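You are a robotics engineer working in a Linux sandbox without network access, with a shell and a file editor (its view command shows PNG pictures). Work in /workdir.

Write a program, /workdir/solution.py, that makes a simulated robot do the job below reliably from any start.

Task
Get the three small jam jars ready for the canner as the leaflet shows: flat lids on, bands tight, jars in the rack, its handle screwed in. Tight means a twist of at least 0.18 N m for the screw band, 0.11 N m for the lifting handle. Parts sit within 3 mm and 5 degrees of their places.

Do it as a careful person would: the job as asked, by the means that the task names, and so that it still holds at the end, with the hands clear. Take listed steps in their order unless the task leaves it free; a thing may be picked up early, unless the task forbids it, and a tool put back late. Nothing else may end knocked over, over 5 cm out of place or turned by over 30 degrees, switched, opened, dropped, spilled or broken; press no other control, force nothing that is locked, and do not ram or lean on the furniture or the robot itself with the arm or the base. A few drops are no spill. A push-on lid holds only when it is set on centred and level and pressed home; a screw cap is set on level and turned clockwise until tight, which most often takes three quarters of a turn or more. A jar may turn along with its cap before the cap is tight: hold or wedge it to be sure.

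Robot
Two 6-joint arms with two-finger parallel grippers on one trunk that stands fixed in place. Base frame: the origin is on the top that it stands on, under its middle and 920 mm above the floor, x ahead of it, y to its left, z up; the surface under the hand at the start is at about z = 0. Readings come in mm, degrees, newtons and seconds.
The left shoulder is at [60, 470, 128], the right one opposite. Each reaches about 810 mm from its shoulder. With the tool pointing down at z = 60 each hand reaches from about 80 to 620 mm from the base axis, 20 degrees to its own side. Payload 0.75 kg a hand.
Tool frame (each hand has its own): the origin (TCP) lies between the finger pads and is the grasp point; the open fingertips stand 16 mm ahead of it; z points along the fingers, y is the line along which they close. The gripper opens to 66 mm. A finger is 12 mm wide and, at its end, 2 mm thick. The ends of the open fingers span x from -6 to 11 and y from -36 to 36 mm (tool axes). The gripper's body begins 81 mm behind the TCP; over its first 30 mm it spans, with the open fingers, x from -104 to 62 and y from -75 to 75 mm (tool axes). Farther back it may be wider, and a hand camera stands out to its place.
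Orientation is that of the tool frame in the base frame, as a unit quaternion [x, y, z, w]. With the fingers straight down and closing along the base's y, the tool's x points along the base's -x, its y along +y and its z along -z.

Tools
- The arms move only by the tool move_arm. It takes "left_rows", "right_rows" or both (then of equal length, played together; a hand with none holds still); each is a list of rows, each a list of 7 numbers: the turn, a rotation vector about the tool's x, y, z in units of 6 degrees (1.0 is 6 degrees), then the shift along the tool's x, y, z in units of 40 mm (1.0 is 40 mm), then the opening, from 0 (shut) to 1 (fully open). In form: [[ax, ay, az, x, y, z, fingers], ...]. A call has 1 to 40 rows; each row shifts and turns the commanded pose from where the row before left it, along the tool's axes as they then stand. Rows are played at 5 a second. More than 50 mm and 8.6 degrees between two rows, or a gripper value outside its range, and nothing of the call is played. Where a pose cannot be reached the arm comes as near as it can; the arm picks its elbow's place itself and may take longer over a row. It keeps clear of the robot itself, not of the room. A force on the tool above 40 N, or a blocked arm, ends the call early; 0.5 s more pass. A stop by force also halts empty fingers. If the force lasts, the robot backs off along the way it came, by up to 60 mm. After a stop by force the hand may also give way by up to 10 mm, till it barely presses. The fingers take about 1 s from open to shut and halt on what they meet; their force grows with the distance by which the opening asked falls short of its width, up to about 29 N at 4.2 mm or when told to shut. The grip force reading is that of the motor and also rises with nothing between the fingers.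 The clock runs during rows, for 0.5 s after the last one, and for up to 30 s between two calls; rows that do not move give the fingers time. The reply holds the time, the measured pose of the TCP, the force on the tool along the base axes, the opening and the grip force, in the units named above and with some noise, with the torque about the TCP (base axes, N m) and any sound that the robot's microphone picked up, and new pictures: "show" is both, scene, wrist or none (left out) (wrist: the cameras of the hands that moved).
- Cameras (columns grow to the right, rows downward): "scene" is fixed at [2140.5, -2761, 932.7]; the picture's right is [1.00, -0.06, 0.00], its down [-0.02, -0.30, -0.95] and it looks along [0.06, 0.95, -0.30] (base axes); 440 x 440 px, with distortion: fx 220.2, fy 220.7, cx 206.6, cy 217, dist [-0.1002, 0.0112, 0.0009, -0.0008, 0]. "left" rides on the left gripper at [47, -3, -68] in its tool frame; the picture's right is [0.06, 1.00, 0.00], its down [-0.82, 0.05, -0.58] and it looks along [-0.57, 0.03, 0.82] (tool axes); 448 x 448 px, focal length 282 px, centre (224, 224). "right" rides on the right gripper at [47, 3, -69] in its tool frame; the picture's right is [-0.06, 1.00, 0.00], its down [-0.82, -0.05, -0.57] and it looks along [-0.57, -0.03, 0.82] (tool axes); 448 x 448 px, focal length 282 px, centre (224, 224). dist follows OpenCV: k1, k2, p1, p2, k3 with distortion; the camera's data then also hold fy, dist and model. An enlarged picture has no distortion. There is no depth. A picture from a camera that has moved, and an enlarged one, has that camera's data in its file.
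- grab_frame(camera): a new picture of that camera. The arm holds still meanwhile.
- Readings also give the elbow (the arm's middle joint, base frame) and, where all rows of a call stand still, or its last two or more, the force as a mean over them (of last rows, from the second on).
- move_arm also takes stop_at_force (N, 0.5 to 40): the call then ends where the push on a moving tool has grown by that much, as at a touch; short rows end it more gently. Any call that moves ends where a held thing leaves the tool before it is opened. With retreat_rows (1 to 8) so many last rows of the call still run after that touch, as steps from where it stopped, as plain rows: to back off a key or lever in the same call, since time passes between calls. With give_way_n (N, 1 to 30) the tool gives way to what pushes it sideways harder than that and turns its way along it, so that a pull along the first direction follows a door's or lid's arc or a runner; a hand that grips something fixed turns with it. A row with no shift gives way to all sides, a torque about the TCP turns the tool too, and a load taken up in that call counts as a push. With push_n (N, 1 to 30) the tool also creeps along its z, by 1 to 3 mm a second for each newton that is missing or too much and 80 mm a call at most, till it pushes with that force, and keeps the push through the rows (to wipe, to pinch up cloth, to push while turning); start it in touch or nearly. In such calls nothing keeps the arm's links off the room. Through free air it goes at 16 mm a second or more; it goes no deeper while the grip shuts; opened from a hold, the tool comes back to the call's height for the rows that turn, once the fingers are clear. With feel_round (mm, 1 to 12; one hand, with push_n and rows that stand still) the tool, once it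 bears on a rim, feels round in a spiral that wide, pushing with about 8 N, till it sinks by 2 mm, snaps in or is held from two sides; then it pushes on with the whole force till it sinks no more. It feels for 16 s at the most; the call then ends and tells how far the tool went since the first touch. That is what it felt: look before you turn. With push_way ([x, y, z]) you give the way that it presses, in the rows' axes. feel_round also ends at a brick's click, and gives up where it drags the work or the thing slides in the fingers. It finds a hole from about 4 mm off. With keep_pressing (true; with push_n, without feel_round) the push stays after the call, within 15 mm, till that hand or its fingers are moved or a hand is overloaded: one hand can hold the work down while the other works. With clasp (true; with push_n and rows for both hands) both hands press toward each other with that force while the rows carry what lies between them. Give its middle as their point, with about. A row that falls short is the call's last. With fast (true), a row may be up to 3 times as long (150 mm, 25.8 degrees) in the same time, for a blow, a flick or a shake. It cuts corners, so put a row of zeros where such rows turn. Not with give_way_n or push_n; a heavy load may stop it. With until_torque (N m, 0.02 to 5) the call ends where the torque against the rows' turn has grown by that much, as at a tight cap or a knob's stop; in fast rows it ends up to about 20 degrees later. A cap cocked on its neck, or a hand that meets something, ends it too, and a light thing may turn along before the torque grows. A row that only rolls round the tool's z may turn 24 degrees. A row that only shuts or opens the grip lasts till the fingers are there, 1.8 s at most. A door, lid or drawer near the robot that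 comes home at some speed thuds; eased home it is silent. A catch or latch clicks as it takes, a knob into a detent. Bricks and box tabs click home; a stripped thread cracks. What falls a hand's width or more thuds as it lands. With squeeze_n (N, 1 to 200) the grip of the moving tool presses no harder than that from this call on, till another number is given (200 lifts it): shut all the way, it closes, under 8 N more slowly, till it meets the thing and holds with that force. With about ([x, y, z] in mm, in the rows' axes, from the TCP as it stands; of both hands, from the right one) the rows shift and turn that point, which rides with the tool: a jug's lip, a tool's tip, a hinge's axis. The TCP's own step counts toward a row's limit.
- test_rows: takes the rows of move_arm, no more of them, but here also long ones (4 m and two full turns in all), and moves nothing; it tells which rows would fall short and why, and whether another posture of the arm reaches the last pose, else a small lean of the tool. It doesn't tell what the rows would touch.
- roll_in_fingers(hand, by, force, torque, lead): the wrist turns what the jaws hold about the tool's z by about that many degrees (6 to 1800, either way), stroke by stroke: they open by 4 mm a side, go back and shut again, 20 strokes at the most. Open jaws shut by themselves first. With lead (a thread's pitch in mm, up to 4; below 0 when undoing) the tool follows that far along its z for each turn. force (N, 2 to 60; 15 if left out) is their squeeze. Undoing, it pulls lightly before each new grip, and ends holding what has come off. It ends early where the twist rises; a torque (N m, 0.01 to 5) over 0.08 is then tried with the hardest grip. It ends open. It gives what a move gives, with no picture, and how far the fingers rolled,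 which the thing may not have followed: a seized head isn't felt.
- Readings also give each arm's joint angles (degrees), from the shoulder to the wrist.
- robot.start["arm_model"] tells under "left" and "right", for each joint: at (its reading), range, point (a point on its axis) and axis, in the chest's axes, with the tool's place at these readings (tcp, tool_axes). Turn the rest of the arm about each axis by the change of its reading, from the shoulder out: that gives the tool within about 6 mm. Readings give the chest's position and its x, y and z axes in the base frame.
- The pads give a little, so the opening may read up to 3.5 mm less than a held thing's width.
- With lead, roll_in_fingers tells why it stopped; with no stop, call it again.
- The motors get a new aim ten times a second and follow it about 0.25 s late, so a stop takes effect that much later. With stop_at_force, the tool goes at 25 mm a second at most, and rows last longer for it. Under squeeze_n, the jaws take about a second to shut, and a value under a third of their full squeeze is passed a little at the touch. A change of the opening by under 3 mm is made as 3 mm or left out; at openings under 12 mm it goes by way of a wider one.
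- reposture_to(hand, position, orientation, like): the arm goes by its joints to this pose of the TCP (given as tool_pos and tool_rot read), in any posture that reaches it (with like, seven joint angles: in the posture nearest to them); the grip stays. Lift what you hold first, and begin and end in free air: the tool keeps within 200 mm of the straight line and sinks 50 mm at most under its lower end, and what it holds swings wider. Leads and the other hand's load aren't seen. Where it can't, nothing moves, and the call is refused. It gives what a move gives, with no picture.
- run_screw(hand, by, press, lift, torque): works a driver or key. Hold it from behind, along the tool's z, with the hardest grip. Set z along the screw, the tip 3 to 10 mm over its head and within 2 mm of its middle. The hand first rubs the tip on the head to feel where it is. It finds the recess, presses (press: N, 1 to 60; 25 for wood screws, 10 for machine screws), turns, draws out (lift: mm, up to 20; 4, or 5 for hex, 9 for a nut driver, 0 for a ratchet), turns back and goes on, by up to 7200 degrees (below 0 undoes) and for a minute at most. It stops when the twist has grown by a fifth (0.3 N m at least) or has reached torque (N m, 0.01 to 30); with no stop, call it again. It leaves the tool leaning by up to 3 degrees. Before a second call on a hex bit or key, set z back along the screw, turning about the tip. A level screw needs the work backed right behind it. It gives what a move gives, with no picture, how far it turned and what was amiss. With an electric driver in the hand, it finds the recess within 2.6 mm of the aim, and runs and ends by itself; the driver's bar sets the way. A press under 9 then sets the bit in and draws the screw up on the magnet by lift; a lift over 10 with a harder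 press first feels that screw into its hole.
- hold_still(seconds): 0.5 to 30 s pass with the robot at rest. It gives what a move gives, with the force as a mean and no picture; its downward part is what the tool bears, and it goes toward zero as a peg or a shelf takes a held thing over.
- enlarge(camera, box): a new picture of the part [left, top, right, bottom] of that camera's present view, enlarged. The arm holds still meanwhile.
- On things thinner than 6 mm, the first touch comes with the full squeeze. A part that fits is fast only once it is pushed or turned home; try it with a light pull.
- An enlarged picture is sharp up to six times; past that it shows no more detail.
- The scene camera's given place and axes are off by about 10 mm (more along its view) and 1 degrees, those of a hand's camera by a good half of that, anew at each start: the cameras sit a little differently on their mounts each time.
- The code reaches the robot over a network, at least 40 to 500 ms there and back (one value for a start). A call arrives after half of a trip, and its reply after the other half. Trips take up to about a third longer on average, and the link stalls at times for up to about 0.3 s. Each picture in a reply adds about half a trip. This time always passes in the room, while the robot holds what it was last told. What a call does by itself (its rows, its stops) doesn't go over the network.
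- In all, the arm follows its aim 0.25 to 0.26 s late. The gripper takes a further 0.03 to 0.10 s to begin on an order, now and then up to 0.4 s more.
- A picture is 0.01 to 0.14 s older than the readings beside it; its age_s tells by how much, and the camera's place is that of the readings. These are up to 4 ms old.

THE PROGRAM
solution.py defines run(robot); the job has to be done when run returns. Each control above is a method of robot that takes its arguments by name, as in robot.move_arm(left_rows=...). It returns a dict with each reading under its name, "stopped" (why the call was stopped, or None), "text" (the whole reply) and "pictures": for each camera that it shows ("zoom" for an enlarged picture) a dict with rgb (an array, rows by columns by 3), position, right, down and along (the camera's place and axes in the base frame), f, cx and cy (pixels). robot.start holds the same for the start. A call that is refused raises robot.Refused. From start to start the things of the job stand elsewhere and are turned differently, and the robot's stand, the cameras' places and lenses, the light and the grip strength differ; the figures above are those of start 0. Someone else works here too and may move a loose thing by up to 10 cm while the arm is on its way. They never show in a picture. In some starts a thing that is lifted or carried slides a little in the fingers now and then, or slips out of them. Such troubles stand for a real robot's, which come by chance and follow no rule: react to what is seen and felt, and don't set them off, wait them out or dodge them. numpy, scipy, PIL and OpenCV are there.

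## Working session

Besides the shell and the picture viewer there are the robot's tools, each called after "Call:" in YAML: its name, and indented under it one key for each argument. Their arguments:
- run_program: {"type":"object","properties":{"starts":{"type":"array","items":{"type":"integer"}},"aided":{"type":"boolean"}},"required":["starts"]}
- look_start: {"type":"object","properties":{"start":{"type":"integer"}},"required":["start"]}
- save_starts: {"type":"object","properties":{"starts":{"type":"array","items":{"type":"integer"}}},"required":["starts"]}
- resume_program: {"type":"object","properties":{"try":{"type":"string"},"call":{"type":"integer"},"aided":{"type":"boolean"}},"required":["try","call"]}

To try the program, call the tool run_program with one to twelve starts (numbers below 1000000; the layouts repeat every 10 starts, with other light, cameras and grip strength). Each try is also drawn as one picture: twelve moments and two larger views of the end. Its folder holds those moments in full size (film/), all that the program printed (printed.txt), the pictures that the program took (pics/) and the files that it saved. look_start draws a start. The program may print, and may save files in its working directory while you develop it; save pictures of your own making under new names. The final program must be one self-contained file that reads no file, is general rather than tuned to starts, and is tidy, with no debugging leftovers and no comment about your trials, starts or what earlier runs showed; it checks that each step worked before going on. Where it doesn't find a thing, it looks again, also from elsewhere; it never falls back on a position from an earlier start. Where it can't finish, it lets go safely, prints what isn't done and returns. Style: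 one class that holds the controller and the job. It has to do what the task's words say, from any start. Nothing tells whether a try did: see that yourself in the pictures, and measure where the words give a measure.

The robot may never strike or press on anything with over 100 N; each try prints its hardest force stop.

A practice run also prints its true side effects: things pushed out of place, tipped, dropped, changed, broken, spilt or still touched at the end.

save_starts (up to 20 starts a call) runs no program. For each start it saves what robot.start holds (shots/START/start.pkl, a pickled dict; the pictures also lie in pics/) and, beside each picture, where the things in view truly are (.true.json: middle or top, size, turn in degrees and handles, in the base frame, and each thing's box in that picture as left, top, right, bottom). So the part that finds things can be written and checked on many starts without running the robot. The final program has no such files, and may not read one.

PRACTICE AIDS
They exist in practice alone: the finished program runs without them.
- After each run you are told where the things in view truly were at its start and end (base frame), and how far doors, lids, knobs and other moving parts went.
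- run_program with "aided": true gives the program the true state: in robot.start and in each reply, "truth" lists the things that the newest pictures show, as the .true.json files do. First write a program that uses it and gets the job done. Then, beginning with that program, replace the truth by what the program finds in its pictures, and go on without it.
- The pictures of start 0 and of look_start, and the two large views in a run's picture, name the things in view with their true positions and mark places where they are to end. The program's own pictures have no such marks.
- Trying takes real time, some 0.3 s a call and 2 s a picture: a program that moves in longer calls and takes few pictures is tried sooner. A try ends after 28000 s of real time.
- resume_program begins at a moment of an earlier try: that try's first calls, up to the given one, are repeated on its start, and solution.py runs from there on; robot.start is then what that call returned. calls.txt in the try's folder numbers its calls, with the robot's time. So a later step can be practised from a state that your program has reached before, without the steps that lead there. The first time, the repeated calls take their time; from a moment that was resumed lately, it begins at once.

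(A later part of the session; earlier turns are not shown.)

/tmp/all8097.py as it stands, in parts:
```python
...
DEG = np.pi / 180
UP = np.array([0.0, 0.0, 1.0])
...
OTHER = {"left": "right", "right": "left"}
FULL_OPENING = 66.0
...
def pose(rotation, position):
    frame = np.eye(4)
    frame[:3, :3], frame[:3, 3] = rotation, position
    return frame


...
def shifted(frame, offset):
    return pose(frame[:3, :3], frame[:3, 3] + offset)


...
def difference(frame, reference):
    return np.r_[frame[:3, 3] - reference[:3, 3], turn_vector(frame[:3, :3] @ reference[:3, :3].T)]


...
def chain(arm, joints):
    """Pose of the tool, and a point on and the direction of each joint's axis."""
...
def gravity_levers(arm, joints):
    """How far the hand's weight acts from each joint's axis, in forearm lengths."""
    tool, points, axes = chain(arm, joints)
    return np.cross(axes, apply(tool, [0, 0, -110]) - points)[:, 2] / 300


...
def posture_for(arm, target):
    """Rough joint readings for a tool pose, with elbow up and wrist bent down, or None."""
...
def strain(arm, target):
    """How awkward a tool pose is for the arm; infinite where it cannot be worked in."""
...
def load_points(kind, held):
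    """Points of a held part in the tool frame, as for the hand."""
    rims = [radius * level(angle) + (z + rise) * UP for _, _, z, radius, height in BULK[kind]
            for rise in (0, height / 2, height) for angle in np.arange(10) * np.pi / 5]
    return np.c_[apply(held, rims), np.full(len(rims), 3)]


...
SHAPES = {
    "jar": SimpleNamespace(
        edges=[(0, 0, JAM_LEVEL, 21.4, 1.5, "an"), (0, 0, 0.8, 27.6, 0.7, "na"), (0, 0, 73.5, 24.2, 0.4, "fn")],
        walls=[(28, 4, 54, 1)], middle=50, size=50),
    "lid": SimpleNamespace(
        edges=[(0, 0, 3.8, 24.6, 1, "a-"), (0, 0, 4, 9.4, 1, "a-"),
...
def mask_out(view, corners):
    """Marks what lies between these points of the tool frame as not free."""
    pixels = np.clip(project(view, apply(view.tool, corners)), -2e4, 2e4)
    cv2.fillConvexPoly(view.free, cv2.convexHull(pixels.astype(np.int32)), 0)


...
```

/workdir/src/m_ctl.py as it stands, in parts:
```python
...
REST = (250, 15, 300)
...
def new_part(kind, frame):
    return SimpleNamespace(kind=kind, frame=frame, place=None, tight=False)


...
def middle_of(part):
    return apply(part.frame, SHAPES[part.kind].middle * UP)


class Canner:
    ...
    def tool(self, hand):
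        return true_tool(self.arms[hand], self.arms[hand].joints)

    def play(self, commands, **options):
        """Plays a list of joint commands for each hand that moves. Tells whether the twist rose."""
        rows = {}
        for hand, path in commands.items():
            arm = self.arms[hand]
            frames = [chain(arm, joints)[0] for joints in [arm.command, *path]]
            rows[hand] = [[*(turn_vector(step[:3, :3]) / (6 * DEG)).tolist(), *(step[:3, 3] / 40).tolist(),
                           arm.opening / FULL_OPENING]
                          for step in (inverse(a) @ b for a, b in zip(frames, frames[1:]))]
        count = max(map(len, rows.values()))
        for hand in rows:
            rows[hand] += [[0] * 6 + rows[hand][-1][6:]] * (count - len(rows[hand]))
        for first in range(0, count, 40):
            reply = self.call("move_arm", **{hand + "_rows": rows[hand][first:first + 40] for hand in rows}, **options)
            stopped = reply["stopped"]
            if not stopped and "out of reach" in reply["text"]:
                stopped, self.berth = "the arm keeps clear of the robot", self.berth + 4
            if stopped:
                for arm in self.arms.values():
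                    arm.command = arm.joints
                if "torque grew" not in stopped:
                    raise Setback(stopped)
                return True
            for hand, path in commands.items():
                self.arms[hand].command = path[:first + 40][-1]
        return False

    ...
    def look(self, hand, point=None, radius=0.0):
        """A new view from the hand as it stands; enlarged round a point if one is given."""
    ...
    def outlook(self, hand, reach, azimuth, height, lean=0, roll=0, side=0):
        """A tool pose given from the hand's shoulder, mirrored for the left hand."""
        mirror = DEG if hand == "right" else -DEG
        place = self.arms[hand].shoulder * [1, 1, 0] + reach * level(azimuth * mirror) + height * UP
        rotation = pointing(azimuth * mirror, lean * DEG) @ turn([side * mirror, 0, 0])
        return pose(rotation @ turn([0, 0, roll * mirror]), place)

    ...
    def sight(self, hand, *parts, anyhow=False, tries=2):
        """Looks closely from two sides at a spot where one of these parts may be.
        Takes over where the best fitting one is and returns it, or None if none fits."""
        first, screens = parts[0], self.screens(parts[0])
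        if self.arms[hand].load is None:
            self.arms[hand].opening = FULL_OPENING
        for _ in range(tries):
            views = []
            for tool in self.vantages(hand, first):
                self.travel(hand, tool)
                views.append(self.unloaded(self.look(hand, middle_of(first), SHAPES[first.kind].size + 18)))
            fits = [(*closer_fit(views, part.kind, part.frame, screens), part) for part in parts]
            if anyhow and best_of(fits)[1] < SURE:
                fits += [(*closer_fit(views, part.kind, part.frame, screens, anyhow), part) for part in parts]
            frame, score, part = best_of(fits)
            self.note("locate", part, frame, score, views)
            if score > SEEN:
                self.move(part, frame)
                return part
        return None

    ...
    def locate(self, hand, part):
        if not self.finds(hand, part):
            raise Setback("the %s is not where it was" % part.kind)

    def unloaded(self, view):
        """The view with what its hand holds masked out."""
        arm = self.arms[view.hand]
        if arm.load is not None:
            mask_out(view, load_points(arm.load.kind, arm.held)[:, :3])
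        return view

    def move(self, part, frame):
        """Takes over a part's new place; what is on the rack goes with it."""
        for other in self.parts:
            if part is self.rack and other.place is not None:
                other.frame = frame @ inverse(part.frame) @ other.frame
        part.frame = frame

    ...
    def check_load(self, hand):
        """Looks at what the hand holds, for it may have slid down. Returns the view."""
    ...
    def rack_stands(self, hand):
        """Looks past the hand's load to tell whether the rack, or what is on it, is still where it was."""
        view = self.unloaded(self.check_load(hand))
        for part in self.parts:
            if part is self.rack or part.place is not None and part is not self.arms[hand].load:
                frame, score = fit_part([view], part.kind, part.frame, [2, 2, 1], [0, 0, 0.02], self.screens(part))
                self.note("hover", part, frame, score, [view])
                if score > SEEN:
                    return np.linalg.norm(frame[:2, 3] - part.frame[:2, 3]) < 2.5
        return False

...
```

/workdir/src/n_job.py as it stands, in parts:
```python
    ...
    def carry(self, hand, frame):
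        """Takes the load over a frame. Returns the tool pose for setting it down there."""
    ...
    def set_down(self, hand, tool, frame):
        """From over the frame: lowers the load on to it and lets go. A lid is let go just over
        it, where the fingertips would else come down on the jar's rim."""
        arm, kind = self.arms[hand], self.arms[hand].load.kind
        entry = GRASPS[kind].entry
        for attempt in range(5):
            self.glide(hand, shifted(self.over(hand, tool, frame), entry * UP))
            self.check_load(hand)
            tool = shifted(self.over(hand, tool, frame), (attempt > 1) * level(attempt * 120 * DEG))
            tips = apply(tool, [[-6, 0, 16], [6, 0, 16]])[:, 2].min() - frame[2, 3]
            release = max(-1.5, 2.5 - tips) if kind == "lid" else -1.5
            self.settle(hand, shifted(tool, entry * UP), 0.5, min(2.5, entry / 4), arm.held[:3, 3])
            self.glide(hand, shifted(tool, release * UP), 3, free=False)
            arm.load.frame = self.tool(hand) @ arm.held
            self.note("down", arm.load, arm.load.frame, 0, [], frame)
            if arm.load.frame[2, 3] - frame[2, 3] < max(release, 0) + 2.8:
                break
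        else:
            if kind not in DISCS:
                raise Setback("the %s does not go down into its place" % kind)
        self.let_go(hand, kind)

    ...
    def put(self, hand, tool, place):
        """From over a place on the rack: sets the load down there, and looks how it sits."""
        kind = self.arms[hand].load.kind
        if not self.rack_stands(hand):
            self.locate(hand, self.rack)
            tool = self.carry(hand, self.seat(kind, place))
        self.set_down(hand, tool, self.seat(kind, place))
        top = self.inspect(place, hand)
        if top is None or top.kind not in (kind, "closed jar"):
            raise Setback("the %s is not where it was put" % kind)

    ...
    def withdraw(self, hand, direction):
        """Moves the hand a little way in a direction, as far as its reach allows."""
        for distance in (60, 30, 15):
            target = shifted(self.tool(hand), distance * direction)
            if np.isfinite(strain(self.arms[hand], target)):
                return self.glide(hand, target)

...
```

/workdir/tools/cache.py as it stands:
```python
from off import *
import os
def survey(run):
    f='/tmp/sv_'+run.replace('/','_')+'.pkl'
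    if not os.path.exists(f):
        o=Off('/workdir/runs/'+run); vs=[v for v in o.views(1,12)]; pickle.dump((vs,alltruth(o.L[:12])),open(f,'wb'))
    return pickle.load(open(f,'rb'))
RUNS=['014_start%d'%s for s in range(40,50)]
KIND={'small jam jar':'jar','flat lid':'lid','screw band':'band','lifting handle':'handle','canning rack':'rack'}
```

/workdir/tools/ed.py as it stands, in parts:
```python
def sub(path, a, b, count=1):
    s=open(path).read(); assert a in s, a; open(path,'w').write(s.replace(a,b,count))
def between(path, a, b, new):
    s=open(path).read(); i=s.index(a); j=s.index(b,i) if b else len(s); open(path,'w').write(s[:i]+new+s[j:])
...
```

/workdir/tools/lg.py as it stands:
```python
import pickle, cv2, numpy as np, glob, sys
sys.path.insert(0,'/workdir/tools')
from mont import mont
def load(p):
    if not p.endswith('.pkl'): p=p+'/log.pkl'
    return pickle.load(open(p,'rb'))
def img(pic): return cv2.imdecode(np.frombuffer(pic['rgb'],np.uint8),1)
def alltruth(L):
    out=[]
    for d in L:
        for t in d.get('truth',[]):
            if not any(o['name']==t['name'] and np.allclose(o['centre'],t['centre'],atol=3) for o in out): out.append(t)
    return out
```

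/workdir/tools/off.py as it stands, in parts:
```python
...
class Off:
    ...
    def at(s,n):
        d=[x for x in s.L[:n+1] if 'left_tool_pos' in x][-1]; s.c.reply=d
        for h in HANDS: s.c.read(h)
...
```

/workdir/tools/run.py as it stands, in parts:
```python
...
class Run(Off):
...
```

```bash
cd /workdir && cat src/a_geo.py src/b_kin.py src/d_room.py; cat tools/run.py tools/ed.py; cat ex/dev.py ex/full.py ex/z2.py
```

```text
"""Gets three jam jars ready for the canner: jars into the rack, lids, bands, lifting handle."""
import contextlib
import itertools
from types import SimpleNamespace

import cv2
import numpy as np
from scipy.spatial.distance import cdist
from scipy.spatial.transform import Rotation

# Lengths are in mm, angles in radians; a pose is a 4 x 4 matrix in the base frame.
DEG = np.pi / 180
UP = np.array([0.0, 0.0, 1.0])
HANDS = ("left", "right")
OTHER = {"left": "right", "right": "left"}
FULL_OPENING = 66.0


# ---------------------------------------------------------------- geometry

def turn(vector):
    return cv2.Rodrigues(np.asarray(vector, float))[0]


def turn_vector(rotation):
    return Rotation.from_matrix(rotation).as_rotvec()


def pose(rotation, position):
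    frame = np.eye(4)
    frame[:3, :3], frame[:3, 3] = rotation, position
    return frame


def inverse(frame):
    return pose(frame[:3, :3].T, -frame[:3, :3].T @ frame[:3, 3])


def apply(frame, points):
    return np.asarray(points) @ frame[:3, :3].T + frame[:3, 3]


def shifted(frame, offset):
    return pose(frame[:3, :3], frame[:3, 3] + offset)


def nudged(frame, step):
    """The frame shifted by step[:3] and turned about its own origin by step[3:] (base axes)."""
    return pose(turn(step[3:]) @ frame[:3, :3], frame[:3, 3] + step[:3])


def difference(frame, reference):
    return np.r_[frame[:3, 3] - reference[:3, 3], turn_vector(frame[:3, :3] @ reference[:3, :3].T)]


def swung(frame, point, vector):
    """The frame turned about an axis through a point."""
    rotation = turn(vector)
    return pose(rotation, point - rotation @ point) @ frame


def unit(vector):
    return np.asarray(vector, float) / max(np.linalg.norm(vector), 1e-9)


def wrap(angle):
    return (angle + np.pi) % (2 * np.pi) - np.pi


def angle_between(a, b):
    return np.arctan2(np.linalg.norm(np.cross(a, b)), np.dot(a, b))


def turn_between(a, b):
    """Rotation vector of the shortest turn that takes direction a to direction b."""
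    return unit(np.cross(a, b)) * angle_between(a, b)


def level(azimuth):
    return np.array([np.cos(azimuth), np.sin(azimuth), 0.0])


def azimuth_of(vector):
    return np.arctan2(vector[1], vector[0])


def pointing(azimuth, lean=0.0, roll=0.0):
    """Fingers down, leaning out towards the azimuth; unrolled, the camera looks that way too."""
    return turn([0, 0, azimuth]) @ turn([0, -lean, 0]) @ np.diag([-1.0, 1, -1]) @ turn([0, 0, roll])


# ---------------------------------------------------------------- arm kinematics

JOINTS = [0, 1, 3, 4, 5, 6]
# An arm's errors: joint offsets, place of its foot, camera mount, sag of three joints by gravity.
OFFSETS, FOOT, MOUNT, SAG = slice(0, 6), slice(6, 12), slice(12, 18), slice(18, 21)
ERROR_SPREAD = np.r_[np.array([1.5, 1, 1, 5, 2.5, 1.5]) * DEG, [4, 4, 1.5], [0.3 * DEG] * 3,
                     [6, 6, 6], [1.5 * DEG] * 3, [0.4 * DEG] * 3]


def new_arm(start, hand):
    model = start["arm_model"][hand]
    chest = pose(Rotation.from_matrix(np.transpose(start["chest axes"])).as_matrix(),
                 start["chest position"])
    axes = np.array(model["axis"])[JOINTS] @ chest[:3, :3].T
    tool_axes = Rotation.from_matrix(np.transpose(model["tool_axes"])).as_matrix()
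    arm = SimpleNamespace(
        at=np.array(model["at"])[JOINTS] * DEG, limits=np.array(model["range"])[JOINTS] * DEG,
        points=apply(chest, np.array(model["point"])[JOINTS]),
        axes=axes / np.linalg.norm(axes, axis=1)[:, None],
        tool=chest @ pose(tool_axes, model["tcp"]), errors=np.zeros(len(ERROR_SPREAD)))
    arm.shoulder = arm.points[1]
    arm.mount = inverse(arm.tool) @ stated_camera(start["pictures"][hand])
    arm.lens, arm.frame_size = lens_of(start["pictures"][hand]), len(start["pictures"][hand]["rgb"])
    return arm


def chain(arm, joints):
    """Pose of the tool, and a point on and the direction of each joint's axis."""
    frame, points, axes = np.eye(4), [], []
    for point, axis, angle in zip(arm.points, arm.axes, joints - arm.at):
        points.append(frame[:3, :3] @ point + frame[:3, 3])
        axes.append(frame[:3, :3] @ axis)
        rotation = turn(axis * angle)
        frame = frame @ pose(rotation, point - rotation @ point)
    return frame @ arm.tool, np.array(points), np.array(axes)


def gravity_levers(arm, joints):
    """How far the hand's weight acts from each joint's axis, in forearm lengths."""
    tool, points, axes = chain(arm, joints)
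    return np.cross(axes, apply(tool, [0, 0, -110]) - points)[:, 2] / 300


def true_tool(arm, joints, errors=None):
    """Where the tool really is at these joint readings."""
    errors = arm.errors if errors is None else errors
    bent = joints + errors[OFFSETS]
    bent[[1, 2, 4]] += errors[SAG] * gravity_levers(arm, joints)[[1, 2, 4]]
    tool = swung(chain(arm, bent)[0], arm.shoulder, errors[FOOT][3:])
    return shifted(tool, errors[FOOT][:3])


def true_mount(arm, errors=None):
    return nudged(arm.mount, (arm.errors if errors is None else errors)[MOUNT])


def joints_for(arm, target, guess, as_read=False):
    """Joint readings that put the tool at the target, or None where it is out of reach."""
    joints = np.array(guess, float)
    weights = np.array([1, 1, 1, 200, 200, 200.0])
    for _ in range(40):
        tool, points, axes = chain(arm, joints)
        miss = weights * difference(target, tool if as_read else true_tool(arm, joints))
        if np.abs(miss).max() < 0.02:
            return joints
        slope = weights[:, None] * np.vstack([np.cross(axes, tool[:3, 3] - points).T, axes.T])
        step = np.linalg.solve(slope.T @ slope + 9 * np.eye(6), slope.T @ miss)
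        joints = np.clip(joints + step * min(1, 0.4 / np.abs(step).max()), *arm.limits.T)
    return None


def posture_for(arm, target):
    """Rough joint readings for a tool pose, with elbow up and wrist bent down, or None."""
    elbow, wrist = arm.points[2] - arm.shoulder, arm.points[4] - arm.shoulder
    wanted = apply(target @ inverse(arm.tool), arm.points[4]) - arm.shoulder
    upper, fore = np.linalg.norm(elbow), np.linalg.norm(wrist - elbow)
    if not 150 < np.linalg.norm(wanted) < upper + fore - 8:
        return None

    def angles(reach):
        span = np.linalg.norm(reach)
        rise = np.arcsin(reach[2] / span) + np.arccos((upper ** 2 + span ** 2 - fore ** 2) / (2 * upper * span))
        return np.array([azimuth_of(reach), rise, np.arccos((upper ** 2 + fore ** 2 - span ** 2) / (2 * upper * fore))])

    joints = np.r_[wrap(arm.at[:3] + angles(wrist) - angles(wanted)), 0, 0, 0]
    joints[0] = wrap(arm.at[0] + arm.axes[0, 2] * (azimuth_of(wanted) - azimuth_of(wrist)))
    straight, _, axes = chain(arm, joints)
    basis = np.c_[axes[3], axes[4], np.cross(axes[3], axes[4])]
    rest = basis.T @ target[:3, :3] @ straight[:3, :3].T @ basis
    joints[3:] = (np.arctan2(rest[1, 0], -rest[2, 0]), np.arccos(np.clip(rest[0, 0], -1, 1)),
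                  np.arctan2(rest[0, 1], rest[0, 2]) * np.sign(axes[3] @ axes[5]))
    return joints - arm.errors[OFFSETS]


def strain(arm, target):
    """How awkward a tool pose is for the arm; infinite where it cannot be worked in."""
    joints = posture_for(arm, target)
    if joints is None:
        return np.inf
    spare = np.minimum(joints - arm.limits[:, 0], arm.limits[:, 1] - joints).min()
    if spare < 5 * DEG or joints[4] < 15 * DEG or abs(joints[3]) > 135 * DEG:
        return np.inf
    return (np.exp(-spare / (10 * DEG)) + np.exp((25 * DEG - joints[2]) / (9 * DEG))
            + np.exp((15 * DEG - joints[4]) / (12 * DEG)) + 0.3 * joints[3] ** 2 + 0.03 * joints[5] ** 2)


def downwards(arm):
    """Change of the joint commands that adds a straight push down, for a mm of the tool's way."""
    tool, points, axes = chain(arm, arm.joints)
    levers = np.cross(axes, tool[:3, 3] - points)[:, 2]
    return -levers / (levers @ levers)


def clockwise(arm):
    """The joint motion that rolls a tool that points down clockwise, seen from above."""
    return np.eye(6)[5] * np.sign(arm.axes[5] @ arm.tool[:3, 2])


# ---------------------------------------------------------------- the parts, and room for the hands

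# A part's frame has its origin in the middle of its foot and z along its axis.
CUP_SPOTS = [48 * level(k * 120 * DEG) for k in range(3)]
RACK_FLOOR, CUP_RIM, BOSS_TOP, STUD_TOP = 8.0, 30.0, 24.0, 33.0
JAM_LEVEL, BOARD_TOP, POST_TOP = 68.0, 10.0, 24.0
BOARDS = np.array([[120.0, 95.0], [100.0, 100.0]])    # half sizes
KINDS, DISCS = ("jar", "lid", "band", "handle"), ("lid", "band")
WORK_AREA = np.array([[-70.0, -540.0], [460.0, 540.0]])    # the leaflet stands before or behind it
# The bulk of each thing as cylinders: middle of the foot, radius, height.
BULK = {
    "jar": [(0, 0, 0, 28, 60), (0, 0, 60, 24.3, 16)],
    "lid": [(0, 0, 0, 24.6, 4)],
    "band": [(0, 0, 0, 28.4, 15)],
    "closed jar": [(0, 0, -66, 28, 66), (0, 0, 0, 28.4, 15)],    # goes by the frame of its band
    "handle": [(0, 0, 0, 6.5, 101), (0, 0, 101, 15.7, 28)],
    "rack": [(0, 0, 0, 85, 7.6), (0, 0, 0, 9, BOSS_TOP)] + [(*spot, 34, CUP_RIM) for spot in CUP_SPOTS],
    "lid post": [(0, 0, -14, 13, 14)],
    "handle holder": [(0, 0, 0, 14.2, 30)],
    "trunk": [(0, 0, 0, 55, 20), (0, 0, 0, 48, 105), (-10, 0, 105, 25, 60), (-35, 0, 165, 25, 500)],
    "arm foot": [(0, 0, 0, 105, 15), (0, 0, 0, 62, 80), (0, 0, 80, 54, 100)],
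}
HEIGHT = {kind: pieces[-1][2] + pieces[-1][4] for kind, pieces in BULK.items()}


def solids_of(kind, frame):
    """Cylinders in the base frame as rows of foot, axis, radius and height."""
    return np.array([[*apply(frame, piece[:3]), *frame[:3, 2], *piece[3:]] for piece in BULK[kind]])


def distance_to(solids, points):
    """Each point's distance to the nearest solid; negative inside one."""
    feet, axes = solids[:, :3], solids[:, 3:6]
    along = points @ axes.T - np.sum(feet * axes, 1)
    across = np.sqrt(np.maximum(cdist(points, feet, "sqeuclidean") - along ** 2, 0)) - solids[:, 6]
    beyond = np.maximum(along - solids[:, 7], -along)
    outside = np.hypot(np.maximum(across, 0), np.maximum(beyond, 0))
    return (outside + np.minimum(np.maximum(across, beyond), 0)).min(1, initial=500)


def hidden(solids, points, eye):
    """Which points have a solid between them and the eye."""
    sight = eye - points
    length = np.linalg.norm(sight, axis=1)[:, None]
    shares = np.minimum(np.r_[2:30:4, 30:200:10] / length, 1)
    samples = points[:, None] + shares[:, :, None] * sight[:, None]
    return (distance_to(solids, samples.reshape(-1, 3)).reshape(shares.shape) < -0.5).any(1)


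def off_boards(boards, points):
    """Level distance of each point to the nearest board; negative over one."""
    gaps = [(np.abs(apply(inverse(frame), points)[:, :2]) - half).max(1) for frame, half in boards]
    return np.min(gaps + [np.full(len(points), 500)], 0)


def ground_height(boards, point):
    return BOARD_TOP * (off_boards(boards, np.array([point]))[0] < 0)


def box_skin(*ranges):
    grid = np.stack(np.meshgrid(*(np.linspace(low, high, 2 + (high - low) // 20) for low, high in ranges)), -1)
    grid = grid.reshape(-1, 3)
    return grid[np.any((grid == grid.min(0)) | (grid == grid.max(0)), 1)]


# Points of a hand in its tool frame, each with the distance that it keeps from things.
HAND_BODY = np.vstack(
    [np.pad(box_skin(*box), ((0, 0), (0, 1)), constant_values=7) for box in (
        ((-32, 32), (-75, 75), (-100, -75)), ((25, 66), (-25, 25), (-111, -62)),
        ((-104, -32), (-50, 50), (-140, -95)))] + [[0, 0, z, 48] for z in range(-220, -120, 20)])


def hand_points(opening):
    fingers = [[x * (6 + 14 * share), side * (opening / 2 + y * (2 + 33 * share)), 16 - 71 * share, 1.5 + 3 * share]
               for share in np.linspace(0, 1, 8) for side in (-1, 1) for x in (-1, 0, 1) for y in (0, 1)]
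    return np.vstack([fingers, HAND_BODY])


def load_points(kind, held):
    """Points of a held part in the tool frame, as for the hand."""
    rims = [radius * level(angle) + (z + rise) * UP for _, _, z, radius, height in BULK[kind]
            for rise in (0, height / 2, height) for angle in np.arange(10) * np.pi / 5]
    return np.c_[apply(held, rims), np.full(len(rims), 3)]


def arm_points(arm, joints, local):
    """The hand's points and the forearm's in the base frame, with their distances."""
    _, (_, _, elbow, _, wrist, _), _ = chain(arm, joints)
    return np.vstack([np.c_[apply(true_tool(arm, joints), local[:, :3]), local[:, 3]],
                      np.c_[np.linspace(wrist, elbow, 10), np.full(10, 55)]])


def gaps_in(room, points):
    """How much more than its distance each point has to spare."""
    spots, (x, _, z, margin) = points[:, :3], points.T
    ground = np.minimum(z, np.maximum(z - BOARD_TOP, off_boards(room.boards, spots)))
    leaflet = 0.94 * (np.minimum(x - WORK_AREA[0, 0], WORK_AREA[1, 0] - x) + 0.36 * z)
    gaps = np.min([distance_to(room.solids, spots), 2.5 * ground - 1.5 * np.maximum(margin - 1.5, 0),
                   np.maximum(leaflet, z - 270)], 0) - margin
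    if len(room.other) and np.linalg.norm(room.other[:, :3].mean(0) - spots.mean(0)) < 520:
        gaps = np.minimum(gaps, (cdist(spots, room.other[:, :3]) - room.other[:, 3]).min(1) - margin)
    return gaps


from off import *
KIND={'small jam jar':'jar','flat lid':'lid','screw band':'band','lifting handle':'handle','canning rack':'rack'}
HC={'closed jar':7.5,'jar':38,'lid':2.2,'band':7.5,'handle':64.5,'rack':16.6}
class Run(Off):
    def __init__(s,name):
        s.path=glob.glob('/workdir/runs/'+name+'*')[0] if not os.path.exists('/workdir/runs/'+name) else '/workdir/runs/'+name
        Off.__init__(s,s.path); s.N=pickle.load(open(s.path+'/notes.pkl','rb')); s.G=np.eye(4)
        st=[n for n in s.N if n['what']=='stock']
        A=[];B=[]
        if st and any('truth' in d for d in s.L):
            T=alltruth(s.L[:st[0]['n']+1])
            for k,F,_ in st[0]['parts']:
                if k in('lid','rack','handle','band') and tilt_of(F)<5*DEG:
                    p=apply(F,HC[k]*UP); t=min(T,key=lambda t:np.linalg.norm(t['centre']-p)+1e3*(KIND.get(t['name'])!=k))
                    if np.linalg.norm(t['centre']-p)<20: A.append(p[:2]); B.append(t['centre'][:2])
            A,B=np.array(A),np.array(B); a,b=A-A.mean(0),B-B.mean(0); th=np.arctan2((a[:,0]*b[:,1]-a[:,1]*b[:,0]).sum(),(a*b).sum()); R=turn(th*UP)
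            s.G=pose(R,np.r_[B.mean(0),0]-R@np.r_[A.mean(0),0])
    def truth(s,n,kind,F):
        p=apply(s.G@F,HC[kind]*UP)
        for d in s.L[n:max(n-4,0):-1]:
            c=[t for t in d.get('truth',[]) if KIND.get(t['name'])==kind.replace('closed jar','band')]
            if c:
                t=min(c,key=lambda t:np.linalg.norm(t['centre']-p)); return t,p-t['centre']
        return None,None
    def vs(s,note): return [s.view(n,h) for n,h in note['views']]
    def line(s,i):
        n=s.N[i]; k=n['kind']; F=n['frame']; t=''
        if F is not None and k and n['what'] not in('stroke',):
            tr,d=s.truth(n['n'],k,F); t='%s t%.1f'%(F[:3,3].round(1),tilt_of(F)/DEG)
            if tr is not None and n['what']!='down': t+=' err%s/t%s'%(d.round(1),tr['tilt'])
            ref=n['extra'] if n['what'] in('load','down') else n['guess']
            t+=' d%s'%(F[:3,3]-ref[:3,3]).round(1)
        elif n['what']=='stroke':
            d=s.L[n['n']]; h=[h for h in HANDS if h+'_rows' in d['args']][0]; t='%s F%s M%s'%(F[:3,3].round(1),np.round(d[h+'_ft_force']),d[h+'_moment'][2])
        elif n['what']=='setback': t=n['extra'].strip().split('\n')[-1]
        return ' '.join(('%d[%d] %s %s %.2f %s'%(i,n['n'],n['what'],k or '',n['score'],t)).split())
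def sub(path, a, b, count=1):
    s=open(path).read(); assert a in s, a; open(path,'w').write(s.replace(a,b,count))
def between(path, a, b, new):
    s=open(path).read(); i=s.index(a); j=s.index(b,i) if b else len(s); open(path,'w').write(s[:i]+new+s[j:])
A,B,C,D,E,F,M,N=['/workdir/src/'+f+'.py' for f in 'a_geo b_kin c_cal d_room e_fit f_find m_ctl n_job'.split()]


# ======== dev harness
import pickle, time
np.set_printoptions(precision=2,suppress=True,linewidth=170)
class Logged:
    def __init__(s,robot):
        s.r=robot; s.start=robot.start; s.Refused=robot.Refused; s.log=[]; s.owner=None; s.tag=None; s.truth=[]
        s.rec('start',{},robot.start)
    def rec(s,name,args,r):
        d={k:v for k,v in r.items() if k!='pictures'}
        d['pics']={k:{a:(b if a!='rgb' else cv2.imencode('.png',np.ascontiguousarray(b[...,::-1]))[1].tobytes()) for a,b in v.items()} for k,v in r.get('pictures',{}).items() if k!='scene'}
        d.update(call=name,args=args,n=len(s.log),tag=s.tag)
        if s.owner is not None and hasattr(s.owner,'arms'):
            d['before']={h:a.command.copy() for h,a in s.owner.arms.items() if hasattr(a,'command')}; d['errors']={h:a.errors.copy() for h,a in s.owner.arms.items()}
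        if r.get('truth'): s.truth=r['truth']
        s.log.append(d)
    def __getattr__(s,name):
        def f(**a):
            r=getattr(s.r,name)(**a); s.rec(name,a,r)

            return r
        return f
    def save(s): pickle.dump(s.log,open('log.pkl','wb'))
    def things(s,name):
        out=[]
        for d in s.log:
            ts=[t for t in d.get('truth',[]) if t['name']==name]
            out=ts+[o for o in out if all(np.linalg.norm(np.subtract(o['centre'],t['centre']))>25 for t in ts)]
        return out
def harness(robot,body,cls=None):
    R=Logged(robot); c=(cls or Canner)(R); R.owner=c
    try: body(c,R)
    finally: R.save()
def resume(robot,path,n,body):
    L=pickle.load(open('/workdir/runs/'+path+'/log.pkl','rb')); st=dict(L[0])
    st['pictures']={k:dict(p,rgb=cv2.imdecode(np.frombuffer(p['rgb'],np.uint8),1)[...,::-1]) for k,p in L[0]['pics'].items()}
    now=robot.start; R=Logged(robot); R.log=L[:n+1]; R.start=st; c=Canner(R); R.owner=c
    c.reply=now if 'left_tool_pos' in now else [d for d in R.log if 'left_tool_pos' in d][-1]
    for h,a in c.arms.items():
        a.errors=L[n+1]['errors'][h]; a.command=L[n+1]['before'][h]; c.read(h)
        rows=[d['args'][h+'_rows'] for d in R.log if h+'_rows' in d['args']]; a.opening=rows[-1][-1][-1]
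    try: body(c,R)
    finally: R.save()
class Dropper(Logged):
    """opens the fingers in the middle of a carry: s.drop = rows with a load still to go"""
    drop=None
    def move_arm(s,**a):
        c=s.owner; hit=False
        for h in HANDS:
            rows=a.get(h+'_rows')
            if rows and s.drop is not None and c.arms[h].load is not None and c.arms[h].opening==0 and np.abs(np.array(rows)[:,:6]).sum()>0.05:
                if s.drop<len(rows):
                    k=s.drop; w=min(1,(GRASPS[c.arms[h].load.kind].width+9)/66); rows=[list(r) for r in rows[:k+3]]
                    for r in rows[k:]: r[6]=w
                    rows+=[[0]*6+[w]]*2
                    a={h+'_rows':rows}; s.drop=None; hit=c.arms[h].load.kind; hand=h; break
                s.drop-=len(rows)
        r=s.r.move_arm(**a); s.rec('move_arm',a,r)
        if hit:
            r=dict(r,stopped='injected: the held thing left the tool'); print('drop',hit,len(s.log)-1,r[hand+'_tool_pos'])
        return r


class Dev(Canner):
    notes=[]; nrec=0
    def view_of(s,h,p):
        v=Canner.view_of(s,h,p); v.n=len(s.robot.log)-1; return v
    def note(s,what,part,frame,score,views,extra=None):
        R=s.robot
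        if what=='setback':
            import traceback; extra=traceback.format_exc(); s.nrec+=1
            print('  at call',len(R.log)-1,*[l.split()[-1] for l in extra.split('\n') if l.startswith('  File')][2:])
        s.notes.append(dict(what=what,n=len(R.log)-1,kind=part and part.kind,guess=part and part.frame,frame=frame,score=score,views=[(v.n,v.hand) for v in views],extra=extra,
            screens=s.screens(part) if part else None,parts=[(p.kind,p.frame,p.place) for p in s.parts],boards=s.boards,stands=s.stands,tight=[p.tight for p in s.parts]))
        if s.nrec>MAXREC: raise SystemExit
MAXREC=3
def run(robot):
    R=Logged(robot); c=Dev(R); R.owner=c
    try: c.work()
    except SystemExit: pass
    finally: R.save(); pickle.dump(c.notes,open('notes.pkl','wb'))
# full job with injected drops
class Drops(Dev):
    def take_load(s,hand,part,origin):
        Dev.take_load(s,hand,part,origin); k=part.kind
        if k in s.plan:
            s.plan[k]-=1
            if s.plan[k]<0: del s.plan[k]; s.robot.drop=int(s.rng.integers(3,{'lid':19,'band':25,'handle':30,'jar':30,'closed jar':22}[k]))
    def let_go(s,h,k): s.robot.drop=None; Dev.let_go(s,h,k)
    def recover(s): s.robot.drop=None; Dev.recover(s)
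    def hand_over(s,p,seat): print('hand over',p.kind,middle_of(p).round(),round(tilt_of(p.frame)/DEG),len(s.robot.log)); return Dev.hand_over(s,p,seat)
    def shunt(s,p,seat): print('shunt',p.kind,middle_of(p).round(),round(tilt_of(p.frame)/DEG),len(s.robot.log)); return Dev.shunt(s,p,seat)
MAXREC=8
def run(robot):
    R=Dropper(robot); c=Drops(R); R.owner=c
    c.rng=rng=np.random.default_rng(int(abs(R.start['left_tool_pos'][0]*10+R.start['right_tool_pos'][1]*1000)))
    c.plan={k:int(rng.integers(3 if k!='handle' else 1)) for k,p in (('jar',.4),('lid',1),('band',1),('closed jar',.4),('handle',.6)) if rng.random()<p}
    try: c.work()
    except SystemExit: pass
    finally: R.save(); pickle.dump(c.notes,open('notes.pkl','wb'))
```

```bash
cd /workdir/tools && cat off.py; ls ../runs | tail -12; cat ../runs/027_start83*/printed.txt | head -20; ls ../runs/027_start83*
```

```text
import sys; sys.path.insert(0,'/workdir/tools')
from lg import *
import glob
import os
_src=''.join(open(f).read() for f in sorted(glob.glob('/workdir/src/*.py'))); _f='/tmp/all%d.py'%os.getpid(); open(_f,'w').write(_src); exec(compile(_src,_f,'exec'),globals())
np.set_printoptions(precision=2,suppress=True,linewidth=170)
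def pic(p):
    q=dict(p); q['rgb']=img(p)[...,::-1]; return q
class Off:
        s.L=L=load(path); st=dict(L[0]); st['pictures']={k:pic(p) for k,p in L[0]['pics'].items()}
        s.c=Canner(SimpleNamespace(start=st,Refused=Exception))
        e=[d['errors'] for d in L if 'errors' in d]
        if e:
            for h in HANDS: s.c.arms[h].errors=e[-1][h]
    def at(s,n):
        d=[x for x in s.L[:n+1] if 'left_tool_pos' in x][-1]; s.c.reply=d
        for h in HANDS: s.c.read(h)
    def view(s,n,h=None):
        d=s.L[n]; s.at(n)
        if 'zoom' in d['pics']: v=s.c.view_of(d['args']['camera'],pic(d['pics']['zoom']))
        else:
            h=h or list(d['pics'])[0]; v=s.c.view_of(h,pic(d['pics'][h]))
        v.n=n; return v
    def views(s,a=0,b=10**6):
        return [s.view(d['n'],h) for d in s.L if a<=d['n']<b for h in d['pics']]
def circ(c,axis,r,n=90):
    axis=unit(axis); u=unit(np.cross(axis,[.3,1,.1])); w=np.cross(axis,u); t=np.arange(n)*2*np.pi/n
    return np.asarray(c)+r*(np.cos(t)[:,None]*u+np.sin(t)[:,None]*w)
def dots(im,v,P,col=(0,255,0),s=1):
    for p in project(v,P).reshape(-1,2):
        if np.abs(p).max()<5000: cv2.circle(im,(int(round((p[0]+.5)*s-.5)),int(round((p[1]+.5)*s-.5))),0 if s==1 else 1,col,-1)
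def bgr(v,s=1): 
    im=np.ascontiguousarray(v.rgb[...,::-1]); return im if s==1 else cv2.resize(im,None,fx=s,fy=s,interpolation=cv2.INTER_CUBIC)
def show_fit(v,kind,F,s=1,txt=''):
    im=bgr(v,s); dots(im,v,outline(kind,F,v.camera[:3,3])[0],s=s); cv2.putText(im,txt,(3,14),0,.5,(0,255,255)); return im
def tilt(F): return F[:2,2]/DEG
def why(c,hand,part,lean,frame,step=30,lower=0):
    held=holding(part.kind,lean*DEG,lower); room=c.room(c.stack_of(frame,part)); a=c.arms[hand]; local=hand_points(GRASPS[part.kind].open); g=GRASPS[part.kind]
    print('why',hand,part.kind,lean,frame[:3,3],tilt(frame))
    for spin in azimuth_of(frame[2,:2])+np.arange(0,360,step)*DEG:
        tool=frame@pose(turn(spin*UP),np.zeros(3))@inverse(held); out=[]
        for T in(tool,backed(tool,g.back+25),shifted(tool,g.rise*UP)):
            q=posture_for(a,T)
            if q is None: out.append('reach'); continue
            if np.isinf(strain(a,T)): out.append('lim%s'%(q/DEG).round()); continue
            P=arm_points(a,q,local); P[:len(local),:3]=apply(T,local[:,:3]); gp=gaps_in(room,P); k=gp.argmin()
            out.append('%.1f@%s/%s'%(gp[k],local[k,:3].round() if k<len(local) else 'arm',P[k,:3].round()) if gp[k]<0 else 'ok%.0f'%gp[k])
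        print('  %.0f'%(wrap(spin)/DEG),*out)
026_start78
026_start79
027_start80
027_start81
027_start82
027_start83
027_start84
027_start85
027_start86
027_start87
027_start88
027_start89
Setback: row 1 steps farther than a row can; nothing moved
  at call 48 mount transfer put set_down glide drive play call move_arm call _answer
Setback: row 1 steps farther than a row can; nothing moved
  at call 50 recover recover withdraw glide drive play call move_arm call _answer
Setback: row 1 steps farther than a row can; nothing moved
  at call 52 recover recover withdraw glide drive play call move_arm call _answer
Setback: row 1 steps farther than a row can; nothing moved
  at call 54 recover recover withdraw glide drive play call move_arm call _answer
Setback: row 1 steps farther than a row can; nothing moved
  at call 56 recover recover withdraw glide drive play call move_arm call _answer
Setback: row 1 steps farther than a row can; nothing moved
  at call 58 recover recover withdraw glide drive play call move_arm call _answer
Setback: row 1 steps farther than a row can; nothing moved
  at call 60 recover recover withdraw glide drive play call move_arm call _answer
Setback: row 1 steps farther than a row can; nothing moved
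  at call 62 recover recover withdraw glide drive play call move_arm call _answer
Setback: row 1 steps farther than a row can; nothing moved
  at call 64 recover recover withdraw glide drive play call move_arm call _answer
calls.txt
film
film.png
log.pkl
notes.pkl
pics
printed.txt
solution.py
```

```bash
cd /workdir/tools && cat > /tmp/a83.py <<'E'
from run import *
r=Run('027_start83'); c=r.c
for n in range(44,52):
    d=r.L[n]; print(n,d['call'],list(d['args']),d.get('stopped'),np.round(d.get('left_tool_pos',0),1),d.get('left_joint angles'))
r.at(48); a=c.arms['left']
a.lag=np.zeros((2,6)); a.command=a.joints; a.opening=0; a.load=new_part('jar',np.eye(4))
class RR:
    Refused=Exception
    def move_arm(s,**k): print(np.round(k['left_rows'],2)); raise SystemExit
c.robot=RR()
print(a.joints/DEG, strain(a,c.tool('left')))
for d in (60,30,15):
    t=shifted(c.tool('left'),d*UP/2); print(d,strain(a,t),posture_for(a,t))
try: c.withdraw('left',UP/2)
except SystemExit: pass
print(gravity_levers(a,a.joints))
E
PYTHONPATH=. OMP_NUM_THREADS=1 python3 /tmp/a83.py
```

```text
Traceback (most recent call last):
  File "/tmp/a83.py", line 1, in <module>
    from run import *
  File "/workdir/tools/run.py", line 1, in <module>
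    from off import *
  File "/workdir/tools/off.py", line 2, in <module>
    from lg import *
  File "/workdir/tools/lg.py", line 1, in <module>
    import pickle, cv2, numpy as np, glob, sys
ModuleNotFoundError: No module named 'cv2'
```

```bash
cd /workdir/tools && cp -r ../src ../old/src_ctx7a && cat > /tmp/e1.py <<'E'
from ed import *
sub(B,'''def downwards(arm):''','''def in_rows(arm, start, path):
    """The postures of a path, with more put in where a step is too long for one row."""
    postures = []
    for before, after in zip([start, *path], path):
        change = difference(chain(arm, after)[0], chain(arm, before)[0])
        count = 1 + int(max(np.linalg.norm(change[:3]) / 44, np.linalg.norm(change[3:]) / (8 * DEG)))
        postures += list(np.linspace(before, after, count + 1)[1:])
    return postures


def downwards(arm):''')
sub(M,'''        rows = {}
        for hand, path in commands.items():
            arm = self.arms[hand]
            frames''','''        rows = {}
        commands = {hand: in_rows(self.arms[hand], self.arms[hand].command, path) for hand, path in commands.items()}
        for hand, path in commands.items():
            arm = self.arms[hand]
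            frames''')
sub(N,'''< max(release, 0) + 2.8:''','''< max(release, 0) + max(2.8, entry / 5):''')
sub(N,'''        if not self.rack_stands(hand):
            self.locate(hand, self.rack)
''','''        if not self.rack_stands(hand):
            self.carry(hand, pose(np.eye(3), self.outlook(hand, *REST)[:3, 3] - 140 * UP))
            self.arms[hand].resting = True
            self.locate(OTHER[hand], self.rack)
''')
sub(M,'''        if self.arms[hand].load is None:
            self.arms[hand].opening = FULL_OPENING
''','''        self.arms[hand].opening = FULL_OPENING
''')
sub(M,'''self.unloaded(self.look(hand, middle_of(first), SHAPES[first.kind].size + 18)))''','''self.look(hand, middle_of(first), SHAPES[first.kind].size + 18))''')
between(M,'''    def unloaded(self, view):''','''    def move(self, part, frame):''','')
sub(M,'''        view = self.unloaded(self.check_load(hand))
        for part in self.parts:
            if part is self.rack or part.place is not None and part is not self.arms[hand].load:''','''        arm, view = self.arms[hand], self.check_load(hand)
        mask_out(view, load_points(arm.load.kind, arm.held)[:, :3])
        for part in self.parts:
            if part is self.rack or part.place is not None and part is not arm.load:''')
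E
PYTHONPATH=.:$PYTHONPATH python3 /tmp/e1.py
cat > /tmp/hv.py <<'E'
import pickle,glob,numpy as np
for p in sorted(glob.glob('/workdir/runs/02[67]_*')):
    N=pickle.load(open(p+'/notes.pkl','rb')); out=[]; i=0
    while i<len(N):
        if N[i]['what']=='hover':
            j=i
            while j+1<len(N) and N[j+1]['what']=='hover': j+=1
            n=N[j]; d=np.linalg.norm(n['frame'][:2,3]-n['guess'][:2,3])
            if n['score']<=.4 or d>=2.5: out.append('%s[%d] %.2f d%.1f'%(N[i-1]['kind'],n['n'],max(x['score'] for x in N[i:j+1]),d))
            i=j
        i+=1
    print(p[-11:],out)
E
python3 /tmp/hv.py; cat ../runs/027_start80*/printed.txt | head -12; cat st.py
```

```text
026_start70 []
026_start71 ['handle[939] 0.36 d0.6']
026_start72 []
026_start73 []
026_start74 ['handle[1190] 0.21 d1.7']
026_start75 []
026_start76 []
026_start77 []
026_start78 ['handle[912] 0.22 d3.1', 'handle[1021] 0.24 d1.0']
026_start79 []
027_start80 []
027_start81 []
027_start82 []
027_start83 []
027_start84 []
027_start85 ['jar[177] 0.61 d3.7']
027_start86 []
027_start87 []
027_start88 ['jar[128] 0.17 d0.2']
027_start89 ['jar[127] 0.37 d1.4', 'jar[249] 0.32 d1.7', 'jar[376] 0.36 d1.1', 'jar[500] 0.36 d1.2', 'jar[620] 0.35 d0.5', 'jar[742] 0.35 d1.2', 'jar[861] 0.36 d1.5', 'jar[987] 0.39 d1.2']
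Setback: stopped in row 7 (right hand): the held thing left the tool; the commanded pose is now the measured one
  at call 40 mount transfer carry travel drive play
drop jar 131 [293.8, -111.0, 104.8]
Setback: injected: the held thing left the tool
  at call 131 mount transfer carry travel drive play
shunt jar [ -40. -153.   29.] 89 236
shunt jar [   1. -160.   28.] 88 263
Setback: no jar is to be seen
  at call 374 mount
Setback: no jar is to be seen
  at call 454 mount
Setback: no jar is to be seen
from run import *
import time
from multiprocessing import Pool
from cache import survey
def job(a):
    out=[]
    if a.startswith('014'):
        vs,T=survey(a); r=Off('../runs/'+a); [prepare(v) for v in vs]; r.at(11); c=r.c; G=np.eye(4); tol=14
    else:
        r=Run(a); n=[n for n in r.N if n['what'] in('survey','stock')][-1]; vs=r.vs(n); c=r.c; G=r.G; tol=7; T=[]
        for d in r.L[n['views'][0][0]:n['views'][-1][0]+1]:
            for t in d.get('truth',[]):
                if t['name'] in KIND: T=[u for u in T if u['name']!=t['name'] or np.linalg.norm(np.subtract(t['centre'],u['centre']))>(12 if t['name']!='lifting handle' else 999)]+[t]
        c.parts=[new_part(k,F) for k,F,p in n['parts'] if k=='rack' or p is not None]; c.rack=c.parts[0]; c.boards=n['boards']; c.stands=n['stands']
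        for p in c.parts[1:]: p.place=0
    t0=time.time(); c.note=lambda *x: setattr(c,'found',x[-1]); D=c.take_stock(vs); used=set(); sc=lambda p:([s for s,k,f in c.found if f is p.frame]+[9])[0]
    cen=lambda p: apply(G@p.frame,HC[p.kind]*UP); o='%s %.0fs:'%(a[-2:],time.time()-t0); good=[]
    for t in T:
        k=KIND.get(t['name'])
        if k in(None,'rack'): continue
        m=[p for p in c.parts if p.kind.replace('closed jar','band')==k and np.linalg.norm(cen(p)-t['centre'])<tol+8*(k in('jar','handle'))]
        if m:
            used.add(id(m[0])); good.append(sc(m[0]))
            if abs(tilt_of(m[0].frame)/DEG-t['tilt'])>15: o+=' [%s t%d as t%d]'%(k,t['tilt'],tilt_of(m[0].frame)/DEG)
        else:
            DD=[p for p in D if p.kind==k and c.is_new(p)]; m=[(i,round(float(sc(p)),2)) for i,p in enumerate(DD) if np.linalg.norm(cen(p)-t['centre'])<(15 if k in DISCS else 60)]
            o+=' MISS %s %s t%d doubtful%s'%(k,np.round(t['centre']),t['tilt'],m[:1])
    for p in c.parts[1:]:
        if id(p) not in used and p.place is None: o+=' EXTRA %s %s t%d %.2f'%(p.kind,cen(p).round(),tilt_of(p.frame)/DEG,sc(p))
    return o+' min %.2f'%min(good+[9])
if __name__=='__main__':
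    for o in Pool(2).imap(job,sys.argv[1:],1): print(o,flush=True)
```

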